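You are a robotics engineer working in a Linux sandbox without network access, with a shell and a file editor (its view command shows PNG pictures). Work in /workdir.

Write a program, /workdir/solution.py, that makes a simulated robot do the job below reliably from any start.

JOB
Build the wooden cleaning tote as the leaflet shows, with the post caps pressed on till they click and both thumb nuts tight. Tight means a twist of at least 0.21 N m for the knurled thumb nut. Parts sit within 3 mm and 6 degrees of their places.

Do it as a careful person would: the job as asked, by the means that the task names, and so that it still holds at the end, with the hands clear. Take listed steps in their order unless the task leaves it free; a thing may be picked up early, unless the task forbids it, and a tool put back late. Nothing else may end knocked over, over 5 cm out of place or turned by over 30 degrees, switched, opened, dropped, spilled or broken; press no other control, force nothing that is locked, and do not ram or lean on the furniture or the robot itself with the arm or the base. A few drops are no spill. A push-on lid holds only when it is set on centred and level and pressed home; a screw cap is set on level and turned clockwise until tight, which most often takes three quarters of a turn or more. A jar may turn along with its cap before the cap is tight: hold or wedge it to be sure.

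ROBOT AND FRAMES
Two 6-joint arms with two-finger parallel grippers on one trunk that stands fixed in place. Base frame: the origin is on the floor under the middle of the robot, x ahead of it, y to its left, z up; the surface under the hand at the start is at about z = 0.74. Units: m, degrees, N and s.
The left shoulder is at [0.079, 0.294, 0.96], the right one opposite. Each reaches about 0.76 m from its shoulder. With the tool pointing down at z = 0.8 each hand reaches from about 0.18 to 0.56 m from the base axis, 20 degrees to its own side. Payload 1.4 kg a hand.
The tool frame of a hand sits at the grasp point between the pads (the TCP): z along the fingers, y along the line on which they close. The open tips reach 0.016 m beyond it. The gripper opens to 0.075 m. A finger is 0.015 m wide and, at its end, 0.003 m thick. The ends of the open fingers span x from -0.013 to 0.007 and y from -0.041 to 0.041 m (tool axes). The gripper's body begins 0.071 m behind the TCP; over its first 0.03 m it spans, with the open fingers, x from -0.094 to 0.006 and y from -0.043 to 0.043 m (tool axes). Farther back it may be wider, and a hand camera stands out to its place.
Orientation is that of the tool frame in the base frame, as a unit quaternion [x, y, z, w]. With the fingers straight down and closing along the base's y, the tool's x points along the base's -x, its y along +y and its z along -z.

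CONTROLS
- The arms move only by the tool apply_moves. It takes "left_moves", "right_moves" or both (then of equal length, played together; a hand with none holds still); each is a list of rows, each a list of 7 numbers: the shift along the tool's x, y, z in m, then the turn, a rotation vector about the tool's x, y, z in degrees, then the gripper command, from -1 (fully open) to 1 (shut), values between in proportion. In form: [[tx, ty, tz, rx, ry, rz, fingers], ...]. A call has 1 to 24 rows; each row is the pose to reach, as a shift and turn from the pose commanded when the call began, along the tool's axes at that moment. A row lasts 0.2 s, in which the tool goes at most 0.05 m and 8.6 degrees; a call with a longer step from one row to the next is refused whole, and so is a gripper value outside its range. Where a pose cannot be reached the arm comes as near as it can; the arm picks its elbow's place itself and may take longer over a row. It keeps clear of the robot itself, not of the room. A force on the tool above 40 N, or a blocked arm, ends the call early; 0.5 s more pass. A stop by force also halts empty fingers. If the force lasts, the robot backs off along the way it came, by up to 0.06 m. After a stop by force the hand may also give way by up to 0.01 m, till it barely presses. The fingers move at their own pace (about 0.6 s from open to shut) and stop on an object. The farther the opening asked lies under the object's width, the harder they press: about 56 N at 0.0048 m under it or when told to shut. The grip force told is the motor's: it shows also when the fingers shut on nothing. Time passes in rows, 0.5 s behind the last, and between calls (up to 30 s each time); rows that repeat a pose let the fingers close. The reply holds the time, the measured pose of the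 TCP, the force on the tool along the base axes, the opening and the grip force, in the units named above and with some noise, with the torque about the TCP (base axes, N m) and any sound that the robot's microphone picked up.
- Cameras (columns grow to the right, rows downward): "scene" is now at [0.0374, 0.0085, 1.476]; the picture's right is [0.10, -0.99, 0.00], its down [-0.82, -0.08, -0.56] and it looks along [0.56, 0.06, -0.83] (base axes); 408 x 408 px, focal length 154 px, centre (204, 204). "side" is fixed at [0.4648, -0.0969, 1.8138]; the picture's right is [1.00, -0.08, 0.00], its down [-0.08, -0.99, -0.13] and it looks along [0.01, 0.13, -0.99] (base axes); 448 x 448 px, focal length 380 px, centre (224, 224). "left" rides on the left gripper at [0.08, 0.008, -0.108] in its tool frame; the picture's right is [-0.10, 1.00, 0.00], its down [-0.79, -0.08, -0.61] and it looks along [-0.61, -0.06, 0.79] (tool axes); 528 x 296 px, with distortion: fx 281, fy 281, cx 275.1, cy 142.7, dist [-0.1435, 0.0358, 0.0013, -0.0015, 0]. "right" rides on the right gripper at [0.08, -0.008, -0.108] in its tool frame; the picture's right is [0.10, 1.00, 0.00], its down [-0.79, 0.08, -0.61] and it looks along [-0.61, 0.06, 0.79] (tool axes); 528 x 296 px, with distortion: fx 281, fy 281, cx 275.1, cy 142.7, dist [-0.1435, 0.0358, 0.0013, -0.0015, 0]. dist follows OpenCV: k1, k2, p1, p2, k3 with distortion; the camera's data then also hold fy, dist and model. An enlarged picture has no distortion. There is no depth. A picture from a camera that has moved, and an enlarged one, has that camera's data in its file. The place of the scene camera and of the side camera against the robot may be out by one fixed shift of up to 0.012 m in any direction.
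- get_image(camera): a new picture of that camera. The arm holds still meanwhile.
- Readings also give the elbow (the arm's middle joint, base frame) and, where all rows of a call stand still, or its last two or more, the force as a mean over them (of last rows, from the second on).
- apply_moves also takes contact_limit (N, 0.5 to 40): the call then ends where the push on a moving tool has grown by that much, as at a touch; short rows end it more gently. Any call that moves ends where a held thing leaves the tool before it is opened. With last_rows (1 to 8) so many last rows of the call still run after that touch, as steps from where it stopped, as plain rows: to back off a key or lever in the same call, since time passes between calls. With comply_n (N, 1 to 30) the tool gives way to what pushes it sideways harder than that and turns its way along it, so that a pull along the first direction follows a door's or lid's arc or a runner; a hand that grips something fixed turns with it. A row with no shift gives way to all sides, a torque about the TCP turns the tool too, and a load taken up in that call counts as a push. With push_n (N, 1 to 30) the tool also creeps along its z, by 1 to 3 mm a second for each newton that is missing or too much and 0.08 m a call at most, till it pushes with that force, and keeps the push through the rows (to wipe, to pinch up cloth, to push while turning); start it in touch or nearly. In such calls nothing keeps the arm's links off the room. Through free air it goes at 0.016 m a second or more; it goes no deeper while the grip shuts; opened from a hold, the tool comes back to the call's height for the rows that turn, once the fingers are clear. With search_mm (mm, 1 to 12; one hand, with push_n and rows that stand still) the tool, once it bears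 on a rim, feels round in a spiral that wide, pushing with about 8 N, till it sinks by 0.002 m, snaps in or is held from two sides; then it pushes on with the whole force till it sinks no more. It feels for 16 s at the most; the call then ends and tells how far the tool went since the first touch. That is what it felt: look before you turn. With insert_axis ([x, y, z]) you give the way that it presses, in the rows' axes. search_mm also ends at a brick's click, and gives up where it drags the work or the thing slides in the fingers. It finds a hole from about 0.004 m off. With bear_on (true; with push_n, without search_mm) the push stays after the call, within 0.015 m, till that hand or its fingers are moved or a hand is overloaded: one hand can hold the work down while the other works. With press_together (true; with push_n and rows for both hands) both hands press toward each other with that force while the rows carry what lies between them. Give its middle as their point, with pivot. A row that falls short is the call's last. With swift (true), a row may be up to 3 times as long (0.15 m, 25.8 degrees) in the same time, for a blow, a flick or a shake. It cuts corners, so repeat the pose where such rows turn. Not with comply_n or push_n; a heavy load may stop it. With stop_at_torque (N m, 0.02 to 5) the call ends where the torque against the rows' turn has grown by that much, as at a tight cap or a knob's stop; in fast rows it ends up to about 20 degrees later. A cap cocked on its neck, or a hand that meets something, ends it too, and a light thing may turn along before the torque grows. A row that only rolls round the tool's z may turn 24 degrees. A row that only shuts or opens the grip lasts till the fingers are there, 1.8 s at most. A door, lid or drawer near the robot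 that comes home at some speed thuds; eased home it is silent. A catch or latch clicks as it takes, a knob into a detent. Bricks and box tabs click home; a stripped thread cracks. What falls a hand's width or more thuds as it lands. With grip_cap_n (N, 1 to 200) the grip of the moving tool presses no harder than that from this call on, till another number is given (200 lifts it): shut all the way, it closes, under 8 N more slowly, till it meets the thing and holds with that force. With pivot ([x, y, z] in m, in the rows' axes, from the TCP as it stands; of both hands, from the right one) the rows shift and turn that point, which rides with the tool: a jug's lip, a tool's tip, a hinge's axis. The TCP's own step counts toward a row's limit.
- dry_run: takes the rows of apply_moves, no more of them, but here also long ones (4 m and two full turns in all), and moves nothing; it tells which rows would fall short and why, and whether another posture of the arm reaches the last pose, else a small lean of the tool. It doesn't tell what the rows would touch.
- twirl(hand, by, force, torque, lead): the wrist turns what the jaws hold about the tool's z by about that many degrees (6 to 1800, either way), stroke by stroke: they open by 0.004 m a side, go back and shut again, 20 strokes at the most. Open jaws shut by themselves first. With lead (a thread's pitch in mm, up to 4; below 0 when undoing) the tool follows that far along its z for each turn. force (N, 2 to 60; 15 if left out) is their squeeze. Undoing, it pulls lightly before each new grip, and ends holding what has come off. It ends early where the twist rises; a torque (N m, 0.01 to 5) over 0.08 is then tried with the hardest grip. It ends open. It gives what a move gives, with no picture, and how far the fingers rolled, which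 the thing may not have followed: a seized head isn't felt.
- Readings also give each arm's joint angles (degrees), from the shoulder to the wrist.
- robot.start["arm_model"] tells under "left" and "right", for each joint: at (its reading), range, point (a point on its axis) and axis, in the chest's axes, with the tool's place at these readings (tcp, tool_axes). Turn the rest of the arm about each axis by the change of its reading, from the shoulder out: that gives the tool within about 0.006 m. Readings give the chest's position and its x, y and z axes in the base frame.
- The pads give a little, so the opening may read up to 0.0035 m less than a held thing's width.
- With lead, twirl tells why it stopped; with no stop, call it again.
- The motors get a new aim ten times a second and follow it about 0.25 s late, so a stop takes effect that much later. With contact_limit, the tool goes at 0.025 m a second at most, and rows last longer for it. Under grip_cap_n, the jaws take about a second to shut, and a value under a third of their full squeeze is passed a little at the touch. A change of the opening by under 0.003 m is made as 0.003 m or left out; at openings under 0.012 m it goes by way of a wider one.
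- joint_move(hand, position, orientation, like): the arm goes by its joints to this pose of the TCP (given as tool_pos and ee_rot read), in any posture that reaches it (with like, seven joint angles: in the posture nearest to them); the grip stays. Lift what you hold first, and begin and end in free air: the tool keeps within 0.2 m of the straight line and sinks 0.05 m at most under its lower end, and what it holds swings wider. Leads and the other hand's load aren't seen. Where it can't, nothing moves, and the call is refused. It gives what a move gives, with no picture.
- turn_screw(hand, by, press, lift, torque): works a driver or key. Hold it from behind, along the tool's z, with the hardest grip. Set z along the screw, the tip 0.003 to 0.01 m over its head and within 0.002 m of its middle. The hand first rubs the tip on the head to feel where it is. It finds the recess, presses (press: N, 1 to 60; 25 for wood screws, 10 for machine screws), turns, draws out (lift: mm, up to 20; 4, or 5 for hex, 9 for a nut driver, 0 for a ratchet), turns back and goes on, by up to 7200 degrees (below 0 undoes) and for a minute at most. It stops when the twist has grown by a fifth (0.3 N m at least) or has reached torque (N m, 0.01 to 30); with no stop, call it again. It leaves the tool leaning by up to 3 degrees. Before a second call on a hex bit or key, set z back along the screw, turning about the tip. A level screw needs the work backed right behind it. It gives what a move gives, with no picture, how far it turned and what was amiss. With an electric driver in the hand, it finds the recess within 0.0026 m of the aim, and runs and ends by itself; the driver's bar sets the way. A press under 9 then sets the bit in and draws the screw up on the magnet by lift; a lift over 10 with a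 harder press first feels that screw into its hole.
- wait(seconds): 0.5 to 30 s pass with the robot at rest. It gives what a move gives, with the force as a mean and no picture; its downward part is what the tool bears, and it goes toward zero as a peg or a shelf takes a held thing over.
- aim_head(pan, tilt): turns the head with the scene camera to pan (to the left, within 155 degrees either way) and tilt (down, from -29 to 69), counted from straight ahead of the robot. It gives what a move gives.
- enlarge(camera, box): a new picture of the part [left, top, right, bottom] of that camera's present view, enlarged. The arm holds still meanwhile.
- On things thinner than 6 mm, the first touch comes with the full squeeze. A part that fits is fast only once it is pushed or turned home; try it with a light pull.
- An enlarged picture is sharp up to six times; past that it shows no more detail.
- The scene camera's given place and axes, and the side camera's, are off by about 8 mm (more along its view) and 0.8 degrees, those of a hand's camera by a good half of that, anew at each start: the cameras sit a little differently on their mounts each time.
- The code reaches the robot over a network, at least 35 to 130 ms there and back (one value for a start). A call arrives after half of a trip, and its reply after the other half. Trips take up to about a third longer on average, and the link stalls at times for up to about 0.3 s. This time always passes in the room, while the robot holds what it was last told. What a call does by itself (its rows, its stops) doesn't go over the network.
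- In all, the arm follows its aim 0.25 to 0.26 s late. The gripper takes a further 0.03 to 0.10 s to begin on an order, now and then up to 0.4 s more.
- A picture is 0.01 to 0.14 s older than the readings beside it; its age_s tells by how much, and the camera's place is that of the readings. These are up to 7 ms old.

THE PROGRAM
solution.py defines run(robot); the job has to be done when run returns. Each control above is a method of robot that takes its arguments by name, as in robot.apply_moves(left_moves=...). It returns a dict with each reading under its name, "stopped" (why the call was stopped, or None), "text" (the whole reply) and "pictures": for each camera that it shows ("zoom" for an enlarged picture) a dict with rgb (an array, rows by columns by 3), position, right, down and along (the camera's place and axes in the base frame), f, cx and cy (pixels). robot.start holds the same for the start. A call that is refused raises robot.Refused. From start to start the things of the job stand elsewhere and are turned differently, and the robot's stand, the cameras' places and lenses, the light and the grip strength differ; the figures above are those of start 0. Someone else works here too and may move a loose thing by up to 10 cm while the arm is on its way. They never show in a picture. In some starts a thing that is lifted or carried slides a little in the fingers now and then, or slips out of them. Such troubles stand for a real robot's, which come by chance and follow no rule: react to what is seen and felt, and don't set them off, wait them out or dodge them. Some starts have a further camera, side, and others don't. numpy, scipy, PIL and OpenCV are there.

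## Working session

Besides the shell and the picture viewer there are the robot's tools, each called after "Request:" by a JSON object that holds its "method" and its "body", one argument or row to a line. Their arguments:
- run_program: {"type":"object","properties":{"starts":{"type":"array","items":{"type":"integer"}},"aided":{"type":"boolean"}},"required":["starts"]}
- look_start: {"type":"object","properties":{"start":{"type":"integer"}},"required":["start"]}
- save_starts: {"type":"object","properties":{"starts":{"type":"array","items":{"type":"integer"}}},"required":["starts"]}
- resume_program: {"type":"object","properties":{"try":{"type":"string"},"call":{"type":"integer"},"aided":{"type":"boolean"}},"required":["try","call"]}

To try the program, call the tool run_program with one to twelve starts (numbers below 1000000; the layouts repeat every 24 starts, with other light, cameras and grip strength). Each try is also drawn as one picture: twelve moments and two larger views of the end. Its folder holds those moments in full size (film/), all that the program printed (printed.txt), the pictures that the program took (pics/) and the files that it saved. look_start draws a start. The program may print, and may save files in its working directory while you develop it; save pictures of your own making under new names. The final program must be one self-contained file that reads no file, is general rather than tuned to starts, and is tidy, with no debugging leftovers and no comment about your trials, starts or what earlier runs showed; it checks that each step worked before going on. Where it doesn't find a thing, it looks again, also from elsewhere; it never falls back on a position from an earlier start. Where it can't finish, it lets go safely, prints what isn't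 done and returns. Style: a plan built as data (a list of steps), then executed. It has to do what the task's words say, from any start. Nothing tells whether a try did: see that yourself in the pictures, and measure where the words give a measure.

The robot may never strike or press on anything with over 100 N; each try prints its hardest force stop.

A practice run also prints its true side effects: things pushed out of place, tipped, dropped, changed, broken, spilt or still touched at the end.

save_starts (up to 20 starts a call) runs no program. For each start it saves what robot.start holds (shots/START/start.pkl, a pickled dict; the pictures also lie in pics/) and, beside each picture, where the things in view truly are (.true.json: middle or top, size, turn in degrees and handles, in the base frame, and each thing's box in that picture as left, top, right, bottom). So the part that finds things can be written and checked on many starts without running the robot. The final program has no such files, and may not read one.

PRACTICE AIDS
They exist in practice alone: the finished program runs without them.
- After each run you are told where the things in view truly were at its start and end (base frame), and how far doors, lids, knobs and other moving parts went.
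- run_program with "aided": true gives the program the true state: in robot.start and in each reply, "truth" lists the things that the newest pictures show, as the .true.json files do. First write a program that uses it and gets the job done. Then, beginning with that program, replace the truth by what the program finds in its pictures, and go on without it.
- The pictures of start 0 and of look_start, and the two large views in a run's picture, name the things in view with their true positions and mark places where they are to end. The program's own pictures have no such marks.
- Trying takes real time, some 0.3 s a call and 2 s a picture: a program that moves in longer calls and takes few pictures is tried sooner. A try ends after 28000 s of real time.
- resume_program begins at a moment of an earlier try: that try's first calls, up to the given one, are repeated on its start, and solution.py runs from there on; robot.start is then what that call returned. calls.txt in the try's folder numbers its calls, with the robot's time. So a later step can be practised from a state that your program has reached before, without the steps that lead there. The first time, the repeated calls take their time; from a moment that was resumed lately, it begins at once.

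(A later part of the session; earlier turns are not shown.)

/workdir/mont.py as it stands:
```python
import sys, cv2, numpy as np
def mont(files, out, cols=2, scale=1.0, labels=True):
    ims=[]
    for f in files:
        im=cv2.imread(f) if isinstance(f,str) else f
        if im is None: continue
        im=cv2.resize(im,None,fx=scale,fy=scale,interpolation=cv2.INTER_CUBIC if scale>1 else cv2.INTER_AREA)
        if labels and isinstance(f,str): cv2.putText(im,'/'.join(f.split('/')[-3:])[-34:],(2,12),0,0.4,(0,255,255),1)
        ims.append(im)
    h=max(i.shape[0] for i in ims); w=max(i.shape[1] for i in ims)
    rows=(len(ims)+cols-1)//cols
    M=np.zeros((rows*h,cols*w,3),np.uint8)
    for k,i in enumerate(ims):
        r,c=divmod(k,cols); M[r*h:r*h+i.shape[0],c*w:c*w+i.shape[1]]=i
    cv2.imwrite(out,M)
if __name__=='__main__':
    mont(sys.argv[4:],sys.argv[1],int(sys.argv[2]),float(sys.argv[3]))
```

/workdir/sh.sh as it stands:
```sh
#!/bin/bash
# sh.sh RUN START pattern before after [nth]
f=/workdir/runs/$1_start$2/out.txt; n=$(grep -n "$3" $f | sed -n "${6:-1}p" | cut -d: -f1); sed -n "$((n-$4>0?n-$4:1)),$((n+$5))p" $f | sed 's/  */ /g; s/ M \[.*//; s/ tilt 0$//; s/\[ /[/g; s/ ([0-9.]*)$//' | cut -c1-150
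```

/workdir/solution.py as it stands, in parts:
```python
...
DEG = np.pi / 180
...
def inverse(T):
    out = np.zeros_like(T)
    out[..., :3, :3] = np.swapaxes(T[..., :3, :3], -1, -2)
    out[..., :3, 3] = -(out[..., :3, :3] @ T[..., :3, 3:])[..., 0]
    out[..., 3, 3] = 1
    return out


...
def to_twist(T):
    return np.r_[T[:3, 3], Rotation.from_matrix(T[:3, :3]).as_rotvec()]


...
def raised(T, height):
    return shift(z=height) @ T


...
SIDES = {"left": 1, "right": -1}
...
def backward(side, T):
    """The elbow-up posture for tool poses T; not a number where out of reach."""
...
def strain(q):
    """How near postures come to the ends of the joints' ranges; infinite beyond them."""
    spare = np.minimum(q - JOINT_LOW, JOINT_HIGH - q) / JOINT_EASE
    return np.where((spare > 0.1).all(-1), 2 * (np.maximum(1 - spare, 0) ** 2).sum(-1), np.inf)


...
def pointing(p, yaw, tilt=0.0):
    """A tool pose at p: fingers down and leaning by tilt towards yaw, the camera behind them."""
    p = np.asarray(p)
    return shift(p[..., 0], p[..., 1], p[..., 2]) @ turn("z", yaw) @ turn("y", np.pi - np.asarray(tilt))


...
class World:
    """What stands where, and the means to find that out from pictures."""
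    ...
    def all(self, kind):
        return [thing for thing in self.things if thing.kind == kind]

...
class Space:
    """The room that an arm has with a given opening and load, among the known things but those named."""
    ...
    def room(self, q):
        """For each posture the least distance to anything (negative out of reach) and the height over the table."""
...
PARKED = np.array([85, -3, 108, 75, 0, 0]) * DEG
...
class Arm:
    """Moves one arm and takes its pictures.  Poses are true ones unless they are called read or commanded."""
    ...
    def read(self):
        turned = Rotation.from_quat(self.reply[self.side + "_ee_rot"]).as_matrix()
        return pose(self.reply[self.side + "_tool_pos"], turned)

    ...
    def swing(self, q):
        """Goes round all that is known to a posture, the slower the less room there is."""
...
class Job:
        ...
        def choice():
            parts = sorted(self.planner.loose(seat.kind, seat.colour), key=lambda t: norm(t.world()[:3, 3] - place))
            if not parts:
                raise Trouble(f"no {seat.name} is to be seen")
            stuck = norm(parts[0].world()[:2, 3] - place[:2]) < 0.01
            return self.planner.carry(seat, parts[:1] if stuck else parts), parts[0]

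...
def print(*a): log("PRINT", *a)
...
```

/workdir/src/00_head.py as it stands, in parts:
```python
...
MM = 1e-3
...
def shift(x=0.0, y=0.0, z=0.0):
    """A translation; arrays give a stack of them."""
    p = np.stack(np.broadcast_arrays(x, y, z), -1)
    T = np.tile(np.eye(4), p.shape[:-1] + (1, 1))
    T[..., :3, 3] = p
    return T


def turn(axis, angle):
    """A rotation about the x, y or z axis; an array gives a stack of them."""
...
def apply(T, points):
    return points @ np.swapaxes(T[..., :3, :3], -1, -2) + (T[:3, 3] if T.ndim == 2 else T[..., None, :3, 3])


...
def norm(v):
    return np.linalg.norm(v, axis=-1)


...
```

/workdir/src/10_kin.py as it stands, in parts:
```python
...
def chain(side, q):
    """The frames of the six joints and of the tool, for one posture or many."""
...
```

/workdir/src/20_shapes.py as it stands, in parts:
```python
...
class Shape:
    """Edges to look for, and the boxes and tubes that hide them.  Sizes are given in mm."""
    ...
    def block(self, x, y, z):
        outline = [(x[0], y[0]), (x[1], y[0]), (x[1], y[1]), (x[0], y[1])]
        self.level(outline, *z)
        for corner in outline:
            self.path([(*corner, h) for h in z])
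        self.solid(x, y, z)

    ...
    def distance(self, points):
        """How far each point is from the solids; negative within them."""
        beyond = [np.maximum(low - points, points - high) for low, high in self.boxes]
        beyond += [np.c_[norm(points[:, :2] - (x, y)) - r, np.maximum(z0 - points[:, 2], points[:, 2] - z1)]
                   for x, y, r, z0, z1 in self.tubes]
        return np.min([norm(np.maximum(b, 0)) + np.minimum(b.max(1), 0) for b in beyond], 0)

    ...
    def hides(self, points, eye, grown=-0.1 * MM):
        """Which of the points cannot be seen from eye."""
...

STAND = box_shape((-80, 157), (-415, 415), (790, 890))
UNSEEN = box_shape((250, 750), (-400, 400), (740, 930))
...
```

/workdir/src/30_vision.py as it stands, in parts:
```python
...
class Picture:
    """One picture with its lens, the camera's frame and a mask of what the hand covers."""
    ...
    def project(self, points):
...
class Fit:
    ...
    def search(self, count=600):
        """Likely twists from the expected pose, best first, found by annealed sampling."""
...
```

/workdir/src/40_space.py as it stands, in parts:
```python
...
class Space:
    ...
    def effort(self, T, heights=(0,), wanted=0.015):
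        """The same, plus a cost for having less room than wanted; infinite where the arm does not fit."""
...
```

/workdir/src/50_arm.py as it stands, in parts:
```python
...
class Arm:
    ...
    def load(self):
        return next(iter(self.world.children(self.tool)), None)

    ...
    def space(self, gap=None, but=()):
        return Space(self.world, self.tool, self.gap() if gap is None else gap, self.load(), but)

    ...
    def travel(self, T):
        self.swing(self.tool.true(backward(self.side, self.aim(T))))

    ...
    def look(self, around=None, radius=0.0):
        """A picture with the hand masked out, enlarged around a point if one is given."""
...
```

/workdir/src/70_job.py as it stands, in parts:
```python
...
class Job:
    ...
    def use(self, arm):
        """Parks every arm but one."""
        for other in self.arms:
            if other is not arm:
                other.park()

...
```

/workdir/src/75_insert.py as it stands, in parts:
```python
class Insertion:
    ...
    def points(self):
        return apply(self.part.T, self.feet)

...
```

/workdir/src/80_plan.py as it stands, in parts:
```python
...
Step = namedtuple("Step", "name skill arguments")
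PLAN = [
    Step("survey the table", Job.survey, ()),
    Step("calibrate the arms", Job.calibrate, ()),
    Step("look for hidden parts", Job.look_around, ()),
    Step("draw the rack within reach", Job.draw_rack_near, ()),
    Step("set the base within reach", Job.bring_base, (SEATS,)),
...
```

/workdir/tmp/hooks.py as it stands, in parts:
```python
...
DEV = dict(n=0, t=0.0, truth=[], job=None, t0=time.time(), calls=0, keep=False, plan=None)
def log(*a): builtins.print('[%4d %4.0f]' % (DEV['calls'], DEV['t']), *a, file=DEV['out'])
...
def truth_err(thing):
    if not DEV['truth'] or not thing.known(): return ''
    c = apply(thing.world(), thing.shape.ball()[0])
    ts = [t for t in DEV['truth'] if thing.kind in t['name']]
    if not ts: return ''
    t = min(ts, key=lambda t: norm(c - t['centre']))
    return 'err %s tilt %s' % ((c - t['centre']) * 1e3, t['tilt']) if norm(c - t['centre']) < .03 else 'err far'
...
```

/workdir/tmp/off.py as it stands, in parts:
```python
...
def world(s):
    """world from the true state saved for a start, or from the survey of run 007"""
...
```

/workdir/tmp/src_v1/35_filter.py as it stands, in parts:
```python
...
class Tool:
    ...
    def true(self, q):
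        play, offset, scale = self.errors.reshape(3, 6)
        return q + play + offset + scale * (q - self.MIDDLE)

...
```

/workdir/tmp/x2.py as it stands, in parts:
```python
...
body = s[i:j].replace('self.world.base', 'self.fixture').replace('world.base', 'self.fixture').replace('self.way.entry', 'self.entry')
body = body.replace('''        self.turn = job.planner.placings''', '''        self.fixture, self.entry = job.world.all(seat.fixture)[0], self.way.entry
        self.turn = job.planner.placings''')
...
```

```bash
cd /workdir && grep -h " swing " runs/01[5-8]_start*/out.txt | sed 's/.*q\[//; s/\].*//' | awk '{print int($3/2)*2}' | sort -n | uniq -c | head -12; for s in 6 11; do echo "== $s"; ./sh.sh 018 $s "robot's body" 6 1 1;  ./sh.sh 018 $s "robot's body" 3 0 4; done; grep -B3 "right hand.*robot's body" runs/018_start*/out.txt | cut -c1-170 | sed 's/  */ /g' | head -12
```

```text
      2 34
      4 36
      4 38
     10 40
      5 42
      8 44
     12 46
     16 48
      3 50
     10 52
     20 54
     22 56
== 6
[576 898] swing r p[80. -515. 978.] q[-85. -4. 108. 73. 0. 2.]
[576 898] route room 40 mid 40 4 via [21 13 103 55 12 37 -35 11 76 69 28 56]
[578 909] swing l p[190. -89. 815.] q[-60. 52. 71. 71. 43. 87.]
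[579 909] see#207 cap True s0.49 e67 su11 tier0/3 brown d [-4.6 -1.3 2.6 -0.1 0.6 -0.2] err [-7.2 0.2 -1.3]
[579 909] see bar None
[580 909] see#209 cap True s0.52 e142 su2 tier0/1 brown d [0.5 0.4 0.5 -0. 0.1 0.1] err [-7.2 0.1 -1.3]
[581 911] REPLY apply_moves None ["left hand out of reach, approached as far as the arm can: row 1 (row 1: the arm would meet the robot's body; short 
[581 911] PRINT put in the post cap 3: the arm was at the end of its reach
[584 922] route room 12 mid 28 4 via [-56 28 79 79 42 105 -52 45 65 77 39 54]
[585 928] REPLY apply_moves None ["left hand out of reach, approached as far as the arm can: row 21 (row 21: the arm would meet the robot's body; shor
[585 928] PRINT put in the post cap 3: the arm was at the end of its reach
[586 929] REPLY apply_moves None ["left hand out of reach, approached as far as the arm can: row 2 (row 2: the arm would meet the robot's body; short 
== 11
[801 1211] see#291 base True s0.72 e889 su1 tier0/1 white d [-0.8 -2. 1.1 -0.3 0.4 0.5] err [-10.3 6.9 1. ]
[801 1211] see#292 panel True s0.90 e200 su3 tier0/1 blue d [0.8 0.6 1. -0.3 0.1 -0.4] err [-6.6 6.3 1.3]
[801 1211] check_seat panel [0.6 -0.8 1. ] err [-6.6 6.3 1.3] tilt 0
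[801 1211] STEP put in the post cap 1 real 1515 cpu 120
[801 1211] carry 1.4 left
[801 1211] route room 40 mid 21 6 via [-60 29 75 55 6 19 -66 48 74 43 6 19]
[802 1215] REPLY apply_moves stopped in row 13 (left hand): the arm was blocked (arm near the robot's body); the commanded pose is now the measured on
[802 1215] PRINT put in the post cap 1: the arm was stopped in row 13 (left hand): the arm was blocked (arm near the robot's body); the commanded pose
[805 1224] recover missing []
[805 1224] carry 1.4 left
[805 1224] route room 40 mid 29 6 via [-79 34 46 78 -1 33 -65 46 63 59 3 30]
[806 1228] REPLY apply_moves None ["left hand out of reach, approached as far as the arm can: row 17 (row 17: the arm would meet the robot's body; sho
runs/018_start6/out.txt-[ 590 934] route room 19 mid 40 40 via [-20 14 70 79 26 53 45 -4 103 79 10 13]
runs/018_start6/out.txt-[ 592 944] swing l p[ 87. 514. 983.] q[ 85. -3. 107. 75. 2. -0.] (0.1)
runs/018_start6/out.txt-[ 592 944] route room 40 mid 40 4 via [-26 -15 113 77 -16 -49 10 6 109 74 -19 -82]
runs/018_start6/out.txt:[ 594 953] REPLY apply_moves None ["right hand out of reach, approached as far as the arm can: row 14 (row 14: the arm would meet the robot's bod
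--
runs/018_start6/out.txt-[ 609 1009] see#210 cap True s0.56 e85 su4 tier0/3 brown d [-2.2 -1.3 1.1 -0.2 0.6 -0.2] err [-7.1 0.2 -0.9] tilt 0
runs/018_start6/out.txt-[ 609 1009] see#211 bar True s0.73 e160 su8 tier0/1 brown d [ 0.8 0.8 -0.7 -0.4 -0.2 0.3] err [-5.7 0.4 -2.1] tilt 0
runs/018_start6/out.txt-[ 610 1009] see#212 cap True s0.61 e195 su2 tier0/1 brown d [-0.3 0.1 0.1 -0.1 0.2 0. ] err [-7.1 0.2 -0.9] tilt 0
runs/018_start6/out.txt:[ 611 1010] REPLY apply_moves None ["right hand out of reach, approached as far as the arm can: row 1 (row 1: the arm would meet the robot's body;
runs/018_start6/out.txt-[ 611 1010] PRINT put in the post cap 3: the arm was at the end of its reach
runs/018_start6/out.txt-[ 611 1010] STEP let go real 1262 cpu 120
runs/018_start6/out.txt:[ 612 1011] REPLY apply_moves None ["right hand out of reach, approached as far as the arm can: row 2 (row 2: the arm would meet the robot's body;
```

```bash
cd /workdir && cat build.sh; cat > tmp/x_body.py <<'E'

def run(robot):
    import pickle
    W=World(); arms=[Arm(robot,W,s) for s in SIDES]; rng=np.random.default_rng(1); out=[]
    for arm in arms: arm.swing(PARKED*(SIDES[arm.side],1,1,1,1,1))
    for arm in arms:
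        arm.swing(np.array([-10*SIDES[arm.side],10,95,75,0,0])*DEG)
        arm.robot.wait(seconds=1); cur=arm.read(); n=0
        while n<220:
            yaw=rng.uniform(-np.pi,np.pi); tilt=rng.choice([0,0,15,30,42,60,-15,-28,-45])*DEG; y=SIDES[arm.side]*rng.uniform(-.2,.45); z=rng.choice([.75,.76,.79,.82,.86])
            T=pointing(np.stack(np.broadcast_arrays(np.linspace(.31,.142,22),y,z),-1),yaw,tilt)
            T=np.concatenate([raised(T[:1],.12),T])
            q=backward(arm.side,T); ok=np.isfinite(strain(q))
            if not ok[:8].all(): continue
            T=T[:ok.argmin()] if not ok.all() else T
            if Space(W,arm.tool,.05).room(backward(arm.side,T[-1:]))[0][0]>.015 and 0: continue
            rows=[[*map(float,v[:3]),*map(float,v[3:]/DEG),-.33] for v in [to_twist(inverse(cur)@t) for t in T]]
            try: text=robot.dry_run(**{arm.side+'_moves':rows})['text']
            except robot.Refused as e: text='REFUSED '+str(e)
            out.append((arm.side,T,text)); n+=1
            if n<4: print(text[:900])
        arm.swing(PARKED*(SIDES[arm.side],1,1,1,1,1))
    pickle.dump(out,open('body.pkl','wb'))
E
./build.sh tmp/x_body.py; tail -3 solution.py
```

```text
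#!/bin/bash
# usage: build.sh [extra dev files...]
cd /workdir; cat src/*.py "$@" > solution.py; python3 -m py_compile solution.py && echo built $(wc -l < solution.py)
built 2251
            if n<4: print(text[:900])
        arm.swing(PARKED*(SIDES[arm.side],1,1,1,1,1))
    pickle.dump(out,open('body.pkl','wb'))
```

Request:
{"method": "run_program", "body": {
  "starts": [0],
  "aided": true
}}

```text
start 0: the program ran to its end; ended at 96 s after 448 calls; force stops 0; side effects: none; picture: runs/019_start0/film.png
truly, at the start (base frame, m): tote base middle [0.555, 0.201, 0.834], turned 174.0 degrees; grooved post middle [0.477, -0.415, 0.78], turned -153.0 degrees; grooved post middle [0.426, 0.074, 0.78], turned 12.0 degrees; grooved post middle [0.38, -0.198, 0.78], turned 14.0 degrees; grooved post middle [0.405, -0.099, 0.78], turned -70.0 degrees; tote panel middle [0.352, 0.427, 0.783], turned -106.0 degrees; tote panel middle [0.417, 0.408, 0.783], turned -106.0 degrees; tote panel middle [0.45, 0.399, 0.783], turned -106.0 degrees; tote panel middle [0.548, 0.37, 0.783], turned -106.0 degrees; tote panel middle [0.385, 0.418, 0.783], turned -106.0 degrees; tote panel middle [0.515, 0.38, 0.783], turned -106.0 degrees; tote panel middle [0.482, 0.389, 0.783], turned -106.0 degrees; handle bar middle [0.354, 0.063, 0.747], turned -12.0 degrees; post cap middle [0.572, -0.044, 0.751], turned -98.0 degrees; post cap middle [0.323, -0.157, 0.751], turned 132.0 degrees; post cap middle [0.522, 0.03, 0.751], turned -33.0 degrees
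truly, at the end (base frame, m): tote base middle [0.555, 0.201, 0.834], turned 174.0 degrees; grooved post middle [0.477, -0.415, 0.78], turned -153.0 degrees; grooved post middle [0.426, 0.074, 0.78], turned 12.0 degrees; grooved post middle [0.38, -0.198, 0.78], turned 14.0 degrees; grooved post middle [0.405, -0.099, 0.78], turned -70.0 degrees; tote panel middle [0.352, 0.427, 0.783], turned -106.0 degrees; tote panel middle [0.417, 0.408, 0.783], turned -106.0 degrees; tote panel middle [0.45, 0.399, 0.783], turned -106.0 degrees; tote panel middle [0.548, 0.37, 0.783], turned -106.0 degrees; tote panel middle [0.385, 0.418, 0.783], turned -106.0 degrees; tote panel middle [0.515, 0.38, 0.783], turned -106.0 degrees; tote panel middle [0.482, 0.389, 0.783], turned -106.0 degrees; handle bar middle [0.354, 0.063, 0.747], turned -12.0 degrees; post cap middle [0.572, -0.044, 0.751], turned -98.0 degrees; post cap middle [0.323, -0.157, 0.751], turned 132.0 degrees; post cap middle [0.522, 0.03, 0.751], turned -33.0 degrees
left hand would fall short: row 12, 13, 14, 15, 16, 17, 18, 19, 20, 21, 22, 23 (row 12: the arm would meet the robot's body; short by 0.009 m and 0.0 degrees; no clear posture reaches the last pose from here)
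left hand would fall short: row 13, 14, 15, 16, 17, 18 (row 13: the arm would meet the robot's body; short by 0.003 m and 0.0 degrees; no clear posture reaches the last pose from here)
left hand would fall short: row 5, 6, 7, 8, 9, 10, 11, 12, 13, 14, 15, 16, 17, 18, 19 (row 5: the arm would meet the robot's body; short by 0.007 m and 0.0 degrees; no clear posture reaches the last pose from here; it does with the tool turned by [-3.0, 30.0, 0.0] degrees about the base axes)
right hand would fall short: row 11, 12, 13, 14, 15, 16, 17, 18, 19, 20, 21, 22, 23 (row 11: the arm would meet the robot's body; short by 0.003 m and 0.0 degrees; no clear posture reaches the last pose from here)
right hand would fall short: row 14, 15, 16, 17, 18, 19, 20 (row 14: the arm would meet the robot's body; short by 0.007 m and 0.0 degrees; no clear posture reaches the last pose from here)
right hand would fall short: row 13, 14, 15, 16, 17, 18, 19, 20, 21, 22 (row 13: the arm would meet the robot's body; short by 0.004 m and 0.0 degrees; no clear posture reaches the last pose from here)
```

```bash
cd /workdir && cat > tmp/b1.py <<'E'
exec(open('/workdir/tmp/off.py').read())
import re
D=pickle.load(open('/workdir/runs/019_start0/body.pkl','rb'))
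W,arms,P=world(0)
rows=[];odd=[]
for side,T,text in D:
    arm=arms[side=='right']; sp=Space(W,arm.tool,.05)
    m=re.search(r"row (\d+): ([^;]*); short by ([\d.]+)",text)
    q=backward(side,T)
    def gaps(q):
        fr=chain(side,q); c=np.concatenate([apply(fr[k],p[:,:3]) for k,p in sp.parts],-2)
        return STAND.distance(c)-sp.radii,c
    if not m: 
        g,c=gaps(q[-1]); rows.append((0,g.min(),g.argmin(),c[g.argmin()],q[-1],side)); continue
    k=int(m.group(1))-1
    if 'body' not in m.group(2) or k<2: odd.append((k,m.group(2))); continue
    Tb=shift(float(m.group(3)))@T[k]; qb=backward(side,Tb); g,c=gaps(qb)
    rows.append((1,g.min(),g.argmin(),c[g.argmin()],qb,side,Tb))
print(len(rows),odd[:10],len(odd))
allb=np.vstack([p for k,p in sp.parts])*1e3
import collections
by=collections.defaultdict(list)
for r in rows:
    if r[0]: by[r[2]].append(r[1]*1e3)
for k in sorted(by): print(k,allb[k],len(by[k]),np.percentile(by[k],[0,25,50,75,100]).round())
print('free min',sorted(round(r[1]*1e3) for r in rows if not r[0])[:20])
pickle.dump(rows,open('/workdir/tmp/b1.pkl','wb'))
E
OMP_NUM_THREADS=1 python3 tmp/b1.py
```

```text
414 [(0, "the arm would meet the robot's body"), (1, "the arm would meet the robot's body"), (1, "the arm would meet the robot's body"), (1, "the arm would meet the robot's body"), (1, "the arm would meet the robot's body"), (1, "the arm would meet the robot's body"), (1, "the arm would meet the robot's body"), (1, "the arm would meet the robot's body"), (1, "the arm would meet the robot's body"), (1, "the arm would meet the robot's body")] 26
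0 [ 5.5 26.5 14.5  1.5] 4 [10. 11. 13. 16. 17.]
4 [ 4.5 27.5  6.   2.5] 1 [6. 6. 6. 6. 6.]
9 [  2.  30. -15.   5.] 1 [26. 26. 26. 26. 26.]
11 [-25.  30. -17.   5.] 2 [21. 21. 21. 22. 22.]
12 [  0.  33. -30.   8.] 17 [-12.   4.   9.  11.  21.]
13 [-17.  33. -30.   8.] 2 [ 7.  8. 10. 11. 12.]
14 [-34.  33. -30.   8.] 4 [-8. -7.  2. 12. 18.]
15 [  0.  36. -47.  11.] 10 [-0.  6. 19. 25. 28.]
16 [-22.  36. -47.  11.] 2 [24. 25. 26. 27. 28.]
17 [-46.  36. -47.  11.] 11 [-21.  12.  13.  21.  27.]
18 [  8.  36. -60.  11.] 32 [-12.  15.  21.  23.  32.]
21 [-66.  36. -72.  11.] 2 [22. 23. 25. 26. 27.]
22 [-86.  36. -74.  11.] 43 [-7. 18. 23. 25. 29.]
23 [  5.5 -26.5  14.5   1.5] 3 [15. 16. 18. 19. 20.]
27 [  4.5 -27.5   6.    2.5] 2 [ 6.  7.  8.  9. 10.]
34 [-25. -30. -17.   5.] 1 [15. 15. 15. 15. 15.]
35 [  0. -33. -30.   8.] 13 [-1.  8.  8. 10. 22.]
37 [-34. -33. -30.   8.] 4 [-17.  -3.   6.  13.  21.]
38 [  0. -36. -47.  11.] 5 [ 3. 14. 18. 23. 30.]
40 [-46. -36. -47.  11.] 11 [-8. 10. 18. 19. 31.]
41 [  8. -36. -60.  11.] 38 [-8.  9. 15. 22. 56.]
43 [-42. -36. -66.  11.] 1 [30. 30. 30. 30. 30.]
44 [-66. -36. -72.  11.] 3 [-8. 10. 28. 30. 32.]
45 [-86. -36. -74.  11.] 38 [-5. 12. 19. 22. 25.]
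46 [-81. -30. -86.  15.] 1 [6. 6. 6. 6. 6.]
48 [-81.  30. -86.  15.] 2 [ 8. 10. 11. 13. 14.]
54 [-32.  30. -86.  15.] 1 [22. 22. 22. 22. 22.]
55 [ -7. -30. -86.  15.] 1 [14. 14. 14. 14. 14.]
58 [ -44.    0. -125.   45.] 3 [-8. -6. -4. -3. -3.]
59 [ -44.    0. -166.   45.] 19 [-29.  -9.  -1.   9.  21.]
63 [  66.    0. -123.   10.] 1 [13. 13. 13. 13. 13.]
64 [  88.   -8. -119.   21.] 109 [-32. -21.  -2.   4.  41.]
70 [-60.   0. 245.  45.] 4 [-27. -26. -23. -17.  -8.]
free min [-32, -21, -21, -21, -16, -15, -8, -5, -2, -2, -1, 9, 10, 12, 17, 17, 17, 21, 21, 23]
```

```bash
cd /workdir && cat > tmp/b2.py <<'E'
exec(open('/workdir/tmp/off.py').read())
from scipy.optimize import least_squares
rows=pickle.load(open('/workdir/tmp/b1.pkl','rb'))
B=[r for r in rows if r[0]]
T=np.array([r[6] for r in B]); S=np.array([SIDES[r[5]] for r in B])
W,arms,P=world(0)
for gap in (0.0,.05,.075):
    g=[]
    for r in B:
        sp=Space(W,arms[r[5]=='right'].tool,gap); fr=chain(r[5],r[4]); c=np.concatenate([apply(fr[k],p[:,:3]) for k,p in sp.parts],-2)
        d=(STAND.distance(c)-sp.radii)[:58]; g.append(d.min())
    print(gap,np.percentile(np.array(g)*1e3,[0,5,10,25,50,75,90,95,100]))
o=[r for r in B if r[1]<-.003]
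for r in sorted(o,key=lambda r:r[3][1])[::3]: print(r[2],round(r[1]*1e3),(r[3]*1e3).round(),(r[6][:3,3]*1e3).round(),r[6][:3,2].round(1))
E
OMP_NUM_THREADS=1 python3 tmp/b2.py
```

```text
0.0 [-21.1   0.3   6.6  17.1  25.   30.6  42.2  57.3 102.6]
0.05 [-21.1  -5.4   0.8   8.5  17.2  22.9  31.7  53.1 103.4]
0.075 [-21.1  -8.   -4.7   1.3   7.2  11.8  25.2  50.7 103.6]
40 -8 [ 148. -414.  893.] [ 210. -388.  860.] [ 0.1  0.2 -1. ]
64 -8 [ 168. -392.  898.] [ 202. -349.  760.] [-0.2 -0.2 -1. ]
59 -18 [ 184. -385.  876.] [ 274. -267.  790.] [ 0.4  0.6 -0.7]
70 -8 [ 188. -340.  910.] [ 258. -208.  750.] [ 0.3  0.6 -0.7]
64 -32 [ 120. -295.  879.] [ 226. -380.  820.] [ 0.4 -0.3 -0.9]
64 -32 [ 114. -261.  879.] [ 202. -263.  760.] [ 0. -0. -1.]
22 -4 [ 163. -215.  894.] [ 240. -268.  820.] [-0.  0. -1.]
41 -4 [ 164. -190.  850.] [ 175. -154.  790.] [ 0. -0. -1.]
17 -21 [ 138. -179.  880.] [ 202. -146.  860.] [ 0.5 -0.  -0.9]
64 -6 [ 172. -107.  869.] [ 235. -170.  750.] [ 0. -0. -1.]
64 -13 [ 110. -100.  898.] [165. -95. 760.] [-0.3  0.  -1. ]
64 -16 [162. -88. 879.] [216. -18. 760.] [ 0.  0. -1.]
14 -8 [152. -66. 890.] [196. -48. 860.] [-0.  0. -1.]
59 -16 [181. -50. 906.] [ 291. -151.  820.] [ 0.5 -0.5 -0.7]
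37 -17 [148. -45. 880.] [196. -65. 860.] [ 0.2  0.1 -1. ]
64 -10 [168. -27. 869.] [239.  26. 750.] [ 0.  0. -1.]
64 -10 [168. -19. 869.] [245. -62. 750.] [ 0. -0. -1.]
18 -7 [161.  -2. 850.] [169. -38. 790.] [ 0.  0. -1.]
18 -12 [156.  27. 876.] [181.  -8. 820.] [ 0.3  0.  -1. ]
64 -32 [122.  44. 879.] [196.  -3. 760.] [ 0. -0. -1.]
64 -32 [117.  67. 879.] [194.  23. 760.] [ 0. -0. -1.]
59 -10 [192.  99. 876.] [262. 230. 790.] [ 0.3  0.6 -0.7]
64 -25 [153. 131. 882.] [224.  39. 790.] [ 0.2 -0.2 -1. ]
64 -12 [166. 186. 869.] [251. 162. 750.] [ 0. -0. -1.]
64 -32 [133. 204. 879.] [207. 252. 760.] [ 0.  0. -1.]
64 -32 [137. 254. 879.] [227. 355. 820.] [ 0.3  0.4 -0.9]
64 -4 [162. 341. 906.] [185. 346. 760.] [-0.4 -0.3 -0.9]
64 -29 [121. 378. 882.] [215. 310. 790.] [ 0.2 -0.1 -1. ]
14 -6 [159. 412. 890.] [206. 408. 860.] [-0.  0. -1.]
```

```bash
cd /workdir && cat > tmp/b3.py <<'E'
exec(open('/workdir/tmp/off.py').read())
from scipy.optimize import least_squares
rows=pickle.load(open('/workdir/tmp/b1.pkl','rb'))
B=[r for r in rows if r[0]]
T=np.array([r[6] for r in B]); Q=np.array([r[4] for r in B]); S=[r[5] for r in B]
F=[np.array([chain(s,q)[k] for s,q in zip(S,Q)]) for k in range(7)]
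def dist(c,box):
    b=np.maximum(box[0]-c,c-box[1]); return norm(np.maximum(b,0))+np.minimum(b.max(-1),0)
def model(p,n):
    box=np.array([[-80,-p[1],p[2]],[p[0],p[1],p[3]]]); s=p[4:4+4*n].reshape(n,4); out=[]
    for m in (1,-1):
        c=apply(T,s[:,:3]*(1,m,1)*MM)/MM; out.append(dist(c,box)-s[:,3])
    c=apply(F[2],np.array([[p[-3],0,p[-2]]])*MM)/MM; out.append(dist(c,box)-p[-1])
    return np.concatenate(out,1)
rng=np.random.default_rng(0)
for n in (3,4,6):
  best=None
  for it in range(25):
    s=np.array([(-10,10,-10,30),(-10,25,-70,45),(-75,25,-80,45),(-44,5,-166,45),(-44,5,-110,45),(-30,20,-40,30)],float)[:n]+rng.normal(0,12,(n,4))
    p0=np.r_[157,415,790,890,s.ravel(),-60,245,30]
    r=least_squares(lambda p:np.r_[model(p,n).min(1),.03*(p-p0)[4:],.5*(p-p0)[:1],.05*(p-p0)[1:4]],p0,loss='soft_l1',max_nfev=60)
    if best is None or r.cost<best.cost: best=r
  e=model(best.x,n).min(1); print(n,best.x[:4],best.x[4:-3].reshape(n,4).round().tolist(),best.x[-3:],np.percentile(e,[0,2,10,25,50,75,90,98,100]), np.bincount(model(best.x,n).argmin(1)%n))
E
OMP_NUM_THREADS=1 python3 tmp/b3.py
```

```text
3 [192.3 452.1 769.1 895.6] [[-10.0, 40.0, -32.0, -4.0], [63.0, 0.0, -146.0, 0.0], [-81.0, 47.0, -65.0, -10.0]] [-56.2 228.4  29.7] [-22.4 -11.5  -6.6  -2.2   0.1   2.1   4.9  14.   47. ] [242  50  99]
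4 [178.6 438.8 783.7 870.9] [[-6.0, 34.0, -19.0, 7.0], [-3.0, 52.0, -54.0, -2.0], [-78.0, 42.0, -60.0, 9.0], [57.0, 0.0, -129.0, 18.0]] [-52.8 244.6  39.4] [-18.8 -11.4  -4.   -1.3  -0.    1.2   4.9  14.3  47. ] [114 118 102  57]
6 [157.4 423.8 794.  852.3] [[-7.0, -37.0, -12.0, 25.0], [89.0, -0.0, -113.0, 21.0], [-78.0, 44.0, -60.0, 28.0], [-34.0, -13.0, -136.0, 37.0], [-65.0, -6.0, -106.0, 29.0], [-5.0, 49.0, -53.0, 23.0]] [-60. 245.  30.] [-10.3  -7.1  -2.8  -1.5  -0.    1.8   3.9  11.5  54. ] [105  52  98   9   2 125]
```

```bash
cd /workdir && cat > tmp/x_stand.py <<'E'

def probe(job):
    out=[]; arm=job.arms[0]; job.use(arm)
    for p,yaw,tilt in (((.33,.30,.93),0,-20),((.33,.3,.85),0,-30),((.30,.25,.97),180,0),((.32,.25,.93),180,25),((.28,.5,.92),-90,15),((.22,.52,.9),-100,30),((.33,.45,.92),-140,30)):
        T=pointing(np.array(p),yaw*DEG,tilt*DEG)
        if np.isinf(arm.space().effort(T[None])[0]): log('skip',p); continue
        arm.travel(T); pic=arm.look(); out.append((pic.raw,pic.f,pic.centre,pic.dist,arm.camera.world()))
    pickle.dump(out,open('stand.pkl','wb')); log('table',job.world.table.world()[2,3], truth_err(job.world.base))
DEV['plan']=PLAN[:2]+[Step('probe',probe,())]
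E
./build.sh tmp/hooks.py tmp/x_stand.py
```

```text
built 2357
```

Request:
{"method": "run_program", "body": {
  "starts": [6],
  "aided": true
}}

```text
start 6: the program ran to its end; ended at 123 s after 53 calls; force stops 0; side effects: none; picture: runs/020_start6/film.png
truly, at the start (base frame, m): tote base middle [0.411, 0.065, 0.834], turned 91.0 degrees; grooved post middle [0.24, -0.094, 0.78], turned 67.0 degrees; grooved post middle [0.397, -0.15, 0.78], turned -76.0 degrees; grooved post middle [0.48, -0.214, 0.78], turned 70.0 degrees; grooved post middle [0.264, -0.146, 0.78], turned -64.0 degrees; tote panel middle [0.302, 0.358, 0.783], turned -100.0 degrees; tote panel middle [0.369, 0.346, 0.783], turned -100.0 degrees; tote panel middle [0.402, 0.34, 0.783], turned -100.0 degrees; tote panel middle [0.503, 0.323, 0.783], turned -100.0 degrees; tote panel middle [0.335, 0.352, 0.783], turned -100.0 degrees; tote panel middle [0.469, 0.329, 0.783], turned -100.0 degrees; tote panel middle [0.436, 0.335, 0.783], turned -100.0 degrees; handle bar middle [0.259, 0.051, 0.747], turned -21.0 degrees; post cap middle [0.187, -0.088, 0.751], turned -24.0 degrees; post cap middle [0.494, -0.405, 0.751], turned -136.0 degrees; post cap middle [0.43, -0.21, 0.751], turned 166.0 degrees
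truly, at the end (base frame, m): tote base middle [0.411, 0.065, 0.834], turned 91.0 degrees; grooved post middle [0.24, -0.094, 0.78], turned 67.0 degrees; grooved post middle [0.397, -0.15, 0.78], turned -76.0 degrees; grooved post middle [0.48, -0.214, 0.78], turned 70.0 degrees; grooved post middle [0.264, -0.146, 0.78], turned -64.0 degrees; tote panel middle [0.302, 0.358, 0.783], turned -100.0 degrees; tote panel middle [0.369, 0.346, 0.783], turned -100.0 degrees; tote panel middle [0.402, 0.34, 0.783], turned -100.0 degrees; tote panel middle [0.503, 0.323, 0.783], turned -100.0 degrees; tote panel middle [0.335, 0.352, 0.783], turned -100.0 degrees; tote panel middle [0.469, 0.329, 0.783], turned -100.0 degrees; tote panel middle [0.436, 0.335, 0.783], turned -100.0 degrees; handle bar middle [0.259, 0.051, 0.747], turned -21.0 degrees; post cap middle [0.187, -0.088, 0.751], turned -24.0 degrees; post cap middle [0.494, -0.405, 0.751], turned -136.0 degrees; post cap middle [0.43, -0.21, 0.751], turned 166.0 degrees
```

```bash
cd /workdir && tail -4 runs/020_start6/out.txt | cut -c1-200; cat > tmp/s1.py <<'E'
exec(open('/workdir/tmp/off.py').read())
from mont import mont
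D=pickle.load(open('/workdir/runs/020_start6/stand.pkl','rb')); ims=[]
bx=[float(v) for v in sys.argv[1:]] or [157,415,790,890]
for rgb,f,c,dist,T in D:
    pic=Picture(dict(rgb=rgb,f=f,cx=c[0]+.5,cy=c[1]+.5,dist=dist),None)
    s=Shape(); s.block((0,bx[0]),(-bx[1],bx[1]),(bx[2],bx[3]))
    im=np.ascontiguousarray((255*(rgb[:,:,::-1]/255.)**.55).astype(np.uint8))
    p=apply(inverse(T),s.points[~s.hides(s.points,T[:3,3])][::4]); p=p[(p[:,2]>.02)&(norm(p[:,:2])<1.3*p[:,2])]
    for u in pic.project(p).astype(int): cv2.circle(im,tuple(u),1,(0,255,0),-1)
    ims.append(im)
mont(ims,'tmp/m.png',3,1)
E
python3 tmp/s1.py
```

```text
[  53  123] table 0.7388096176751225 err [-6.5  0.8  1.1] tilt 0
[  53  123] PRINT The tote is built.
[  53  123] TRUTH []
[  53  123] END real 123 cpu 39
```

View /workdir/tmp/m.png

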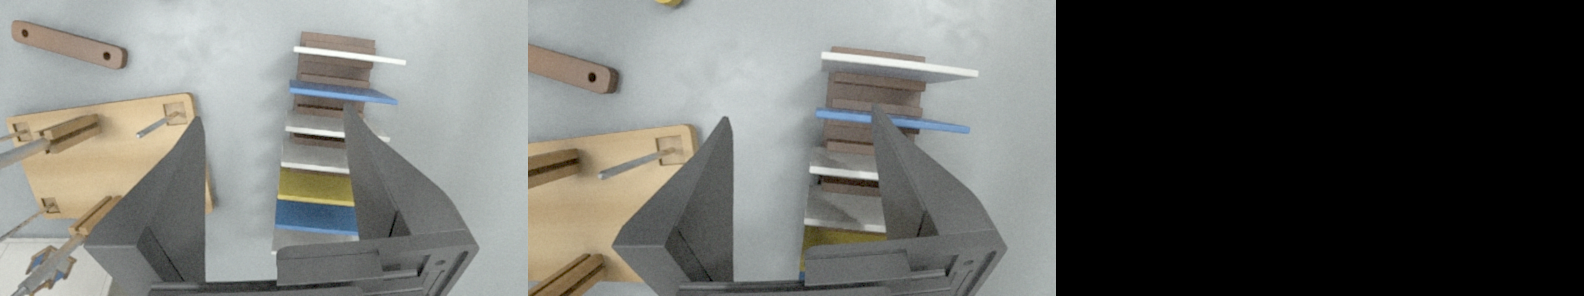

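```bash
cd /workdir && python3 - <<'E'
import json,glob
for f in glob.glob('/workdir/shots/9/pics/*scene*.true.json'):
    j=json.load(open(f)); j=j if isinstance(j,list) else j.get('things',j)
    for t in j:
        if 'rack' in t['name'] or 'panel' in t['name']: print({k:v for k,v in t.items() if k!='box'})
E
grep -n "find rack" runs/018_start9/out.txt | head -2; ls runs/018_start9/k*.pkl | wc -l
```

```text
{'name': 'tote panel', 'centre': [0.188, 0.426, 0.783], 'size': [0.095, 0.004, 0.074], 'yaw': -89.0, 'tilt': 0, 'foot_top_z': [0.746, 0.82]}
{'name': 'tote panel', 'centre': [0.256, 0.426, 0.783], 'size': [0.095, 0.004, 0.074], 'yaw': -89.0, 'tilt': 0, 'foot_top_z': [0.746, 0.82]}
{'name': 'tote panel', 'centre': [0.29, 0.427, 0.783], 'size': [0.095, 0.004, 0.074], 'yaw': -89.0, 'tilt': 0, 'foot_top_z': [0.746, 0.82]}
{'name': 'tote panel', 'centre': [0.392, 0.428, 0.783], 'size': [0.095, 0.004, 0.074], 'yaw': -89.0, 'tilt': 0, 'foot_top_z': [0.746, 0.82]}
{'name': 'tote panel', 'centre': [0.222, 0.426, 0.783], 'size': [0.095, 0.004, 0.074], 'yaw': -89.0, 'tilt': 0, 'foot_top_z': [0.746, 0.82]}
{'name': 'tote panel', 'centre': [0.358, 0.428, 0.783], 'size': [0.095, 0.004, 0.074], 'yaw': -89.0, 'tilt': 0, 'foot_top_z': [0.746, 0.82]}
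{'name': 'tote panel', 'centre': [0.324, 0.427, 0.783], 'size': [0.095, 0.004, 0.074], 'yaw': -89.0, 'tilt': 0, 'foot_top_z': [0.746, 0.82]}
12:[  12   12]  find rack True [291.  434.4 740.1] (4.6)
24
```

```bash
cd /workdir && cat > tmp/s2.py <<'E'
exec(open('/workdir/tmp/off.py').read())
from mont import mont
ims=[];bx=[float(v) for v in sys.argv[1:]] or [157,415,790,890]
for n in (99,100,112,113,124,125,136,137,149):
    try: k=pickle.load(open('/workdir/runs/018_start9/k%04d.pkl'%n,'rb'))
    except: continue
    R=[T for kind,T in k['others'] if kind=='rack'][0]
    T=min([shift(.29,.4268,.74)@turn('z',a*DEG)@inverse(R) for a in (-89.4,90.6)],key=lambda T:norm(apply(T,[t for kk,t in k['others'] if kk=='base'][0][:3,3])-(.43,.15,.74)))
    rgb=k['rgb'];pic=Picture(dict(rgb=rgb,f=k['f'],cx=k['c'][0],cy=k['c'][1],dist=k['dist']),None)
    s=Shape(); s.block((0,bx[0]),(-bx[1],bx[1]),(bx[2],bx[3]))
    im=np.ascontiguousarray((255*(rgb[:,:,::-1]/255.)**.55).astype(np.uint8))
    p=apply(inverse(T),s.points[~s.hides(s.points,T[:3,3])][::2]); p=p[(p[:,2]>.02)&(norm(p[:,:2])<1.3*p[:,2])]
    for u in pic.project(p).astype(int): cv2.circle(im,tuple(u),1,(0,255,0),-1)
    ims.append(im); print(n,T[:3,3]*1e3)
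mont(ims,'tmp/m.png',3,1)
E
python3 tmp/s2.py
```

```text
99 [380.1 342.7 916.8]
100 [ 379.8  342.2 1001.5]
112 [278.6 341.2 916.4]
113 [ 278.1  340.7 1002.5]
124 [244.3 339.9 916.3]
125 [ 244.   340.8 1003.8]
136 [210.7 340.2 915.6]
137 [ 210.5  340.9 1003.3]
149 [345.7 380.4 931. ]
```

View /workdir/tmp/m.png

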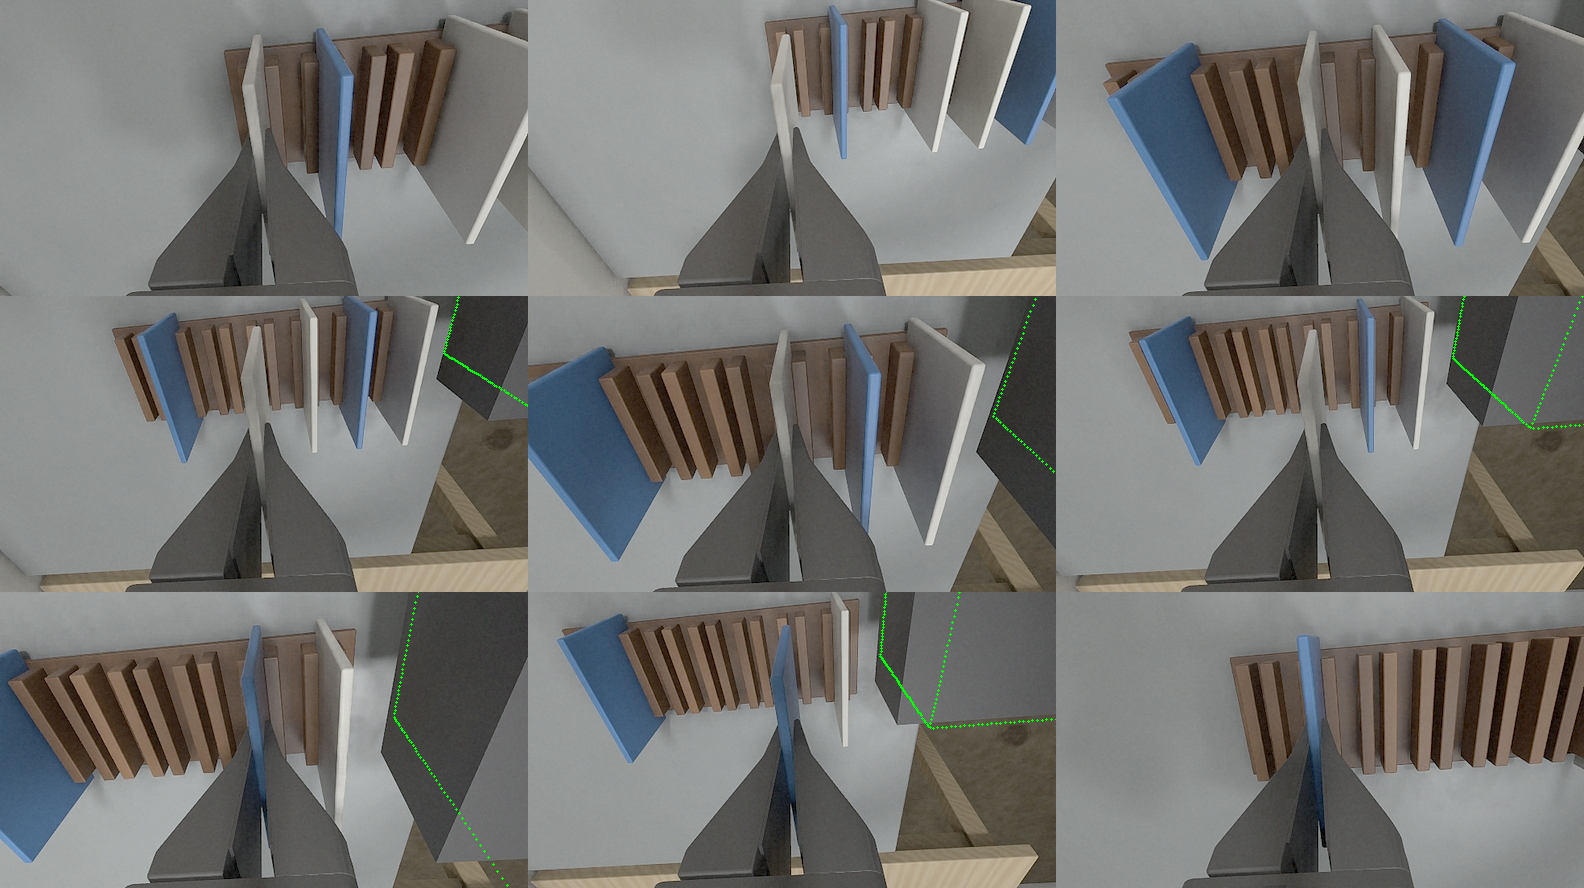

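```bash
cd /workdir && cat > tmp/s3.py <<'E'
exec(open('/workdir/tmp/off.py').read())
obs={136:[(381,160),(438,269)],137:[(348,88),(370,132)],113:[(437,82),(488,123)],125:[(391,88),(427,129)]}
for c in (0,1):
    A=np.zeros((3,3));b=np.zeros(3);L=[]
    for n,u in obs.items():
        k=pickle.load(open('/workdir/runs/018_start9/k%04d.pkl'%n,'rb'))
        R=[T for kind,T in k['others'] if kind=='rack'][0]
        T=min([shift(.29,.4268,.74)@turn('z',a*DEG)@inverse(R) for a in (-89.4,90.6)],key=lambda T:norm(apply(T,[t for kk,t in k['others'] if kk=='base'][0][:3,3])-(.43,.15,.74)))
        d=T[:3,:3]@np.r_[(np.array(u[c])+.5-k['c'])/k['f'],1]; d/=norm(d); M=np.eye(3)-np.outer(d,d); A+=M;b+=M@T[:3,3];L.append((M,T[:3,3]))
    p=np.linalg.solve(A,b); print(p*1e3,[round(norm(M@(p-o))*1e3,1) for M,o in L])
E
python3 tmp/s3.py; sed -i 's/^def model(p,n):/def model(p,n):\n    p=np.r_[BOX,p[4:]]/; s/^rng=/BOX=[float(v) for v in sys.argv[1:]]\nrng=/; s/for n in (3,4,6)/for n in (4,5,6)/' tmp/b3.py
```

```text
[161.6 430.3 797.2] [np.float64(1.4), np.float64(0.9), np.float64(0.3), np.float64(0.7)]
[161.6 430.5 858.9] [np.float64(0.8), np.float64(0.4), np.float64(0.3), np.float64(0.3)]
```

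```bash
cd /workdir && sed -i 's/STAND = box_shape((-80, 157), (-415, 415), (790, 890))/STAND = box_shape((-80, 161), (-430, 430), (798, 860))/' src/20_shapes.py && OMP_NUM_THREADS=1 python3 tmp/b3.py 160 430 800 860; OMP_NUM_THREADS=1 python3 tmp/b1.py | tail -32
```

```text
4 [157. 415. 790. 890.] [[-5.0, 29.0, 4.0, 20.0], [-5.0, -48.0, -58.0, 21.0], [-78.0, 45.0, -64.0, 25.0], [88.0, -0.0, -118.0, 17.0]] [-53.6 252.2  45. ] [-11.5  -7.2  -3.3  -1.9   0.1   2.    4.6  16.7  57.6] [ 78 160 103  50]
5 [157. 415. 790. 890.] [[-6.0, 40.0, -19.0, 21.0], [-4.0, 50.0, -58.0, 19.0], [-79.0, 47.0, -63.0, 23.0], [-44.0, 1.0, -154.0, 38.0], [85.0, -0.0, -120.0, 20.0]] [-60. 245.  30.] [-14.   -7.1  -3.6  -1.8  -0.    1.8   4.2  11.9  52.5] [102 130  95  14  50]
6 [157. 415. 790. 890.] [[-6.0, 40.0, -18.0, 21.0], [-3.0, -51.0, -57.0, 18.0], [-79.0, 47.0, -63.0, 23.0], [-45.0, -0.0, -190.0, 30.0], [-32.0, -5.0, -111.0, 48.0], [108.0, 15.0, -110.0, 0.0]] [-60. 245.  30.] [-11.2  -5.8  -3.   -1.5  -0.    1.7   4.2   9.2  52.6] [101 135  96   5  11  43]
14 [-34.  33. -30.   8.] 5 [ 3. 11. 15. 15. 16.]
15 [  0.  36. -47.  11.] 14 [-3. 11. 13. 15. 17.]
16 [-22.  36. -47.  11.] 3 [14. 16. 19. 19. 20.]
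17 [-46.  36. -47.  11.] 9 [11. 13. 14. 18. 23.]
18 [  8.  36. -60.  11.] 38 [-11.  11.  16.  18.  21.]
19 [-18.  36. -66.  11.] 2 [19. 19. 19. 19. 19.]
20 [-42.  36. -66.  11.] 1 [19. 19. 19. 19. 19.]
21 [-66.  36. -72.  11.] 2 [19. 19. 20. 20. 20.]
22 [-86.  36. -74.  11.] 35 [ 9. 18. 20. 22. 26.]
23 [  5.5 -26.5  14.5   1.5] 4 [10. 13. 15. 16. 16.]
25 [ -8.  -26.5   7.5   1.5] 2 [15. 15. 15. 15. 15.]
27 [  4.5 -27.5   6.    2.5] 4 [ 5.  7. 10. 24. 58.]
29 [  3.5 -28.5  -3.    3.5] 13 [ 5. 10. 13. 14. 55.]
31 [-18.  -28.5  -7.    3.5] 1 [13. 13. 13. 13. 13.]
32 [  2. -30. -15.   5.] 2 [6. 6. 6. 6. 7.]
34 [-25. -30. -17.   5.] 2 [5. 6. 6. 7. 8.]
35 [  0. -33. -30.   8.] 1 [61. 61. 61. 61. 61.]
37 [-34. -33. -30.   8.] 5 [ 7. 10. 11. 12. 17.]
38 [  0. -36. -47.  11.] 13 [-1.  2. 11. 12. 17.]
40 [-46. -36. -47.  11.] 14 [11. 13. 15. 15. 22.]
41 [  8. -36. -60.  11.] 47 [-8.  3. 11. 18. 20.]
44 [-66. -36. -72.  11.] 4 [18. 18. 18. 19. 20.]
45 [-86. -36. -74.  11.] 30 [ 1. 14. 18. 18. 23.]
46 [-81. -30. -86.  15.] 2 [-3. -2. -2. -1. -0.]
48 [-81.  30. -86.  15.] 4 [-3. -1.  5. 13. 18.]
54 [-32.  30. -86.  15.] 1 [15. 15. 15. 15. 15.]
55 [ -7. -30. -86.  15.] 1 [5. 5. 5. 5. 5.]
58 [ -44.    0. -125.   45.] 5 [-14. -10.   0.  15.  17.]
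59 [ -44.    0. -166.   45.] 18 [-17. -11.  -6.  -1.  11.]
61 [  30.    0. -124.   10.] 1 [-7. -7. -7. -7. -7.]
64 [  88.   -8. -119.   21.] 73 [-12.  -4.  -2.   1.  14.]
free min [-14, -5, -4, -2, 4, 6, 8, 9, 9, 9, 10, 10, 12, 16, 17, 18, 19, 19, 22, 34]
```

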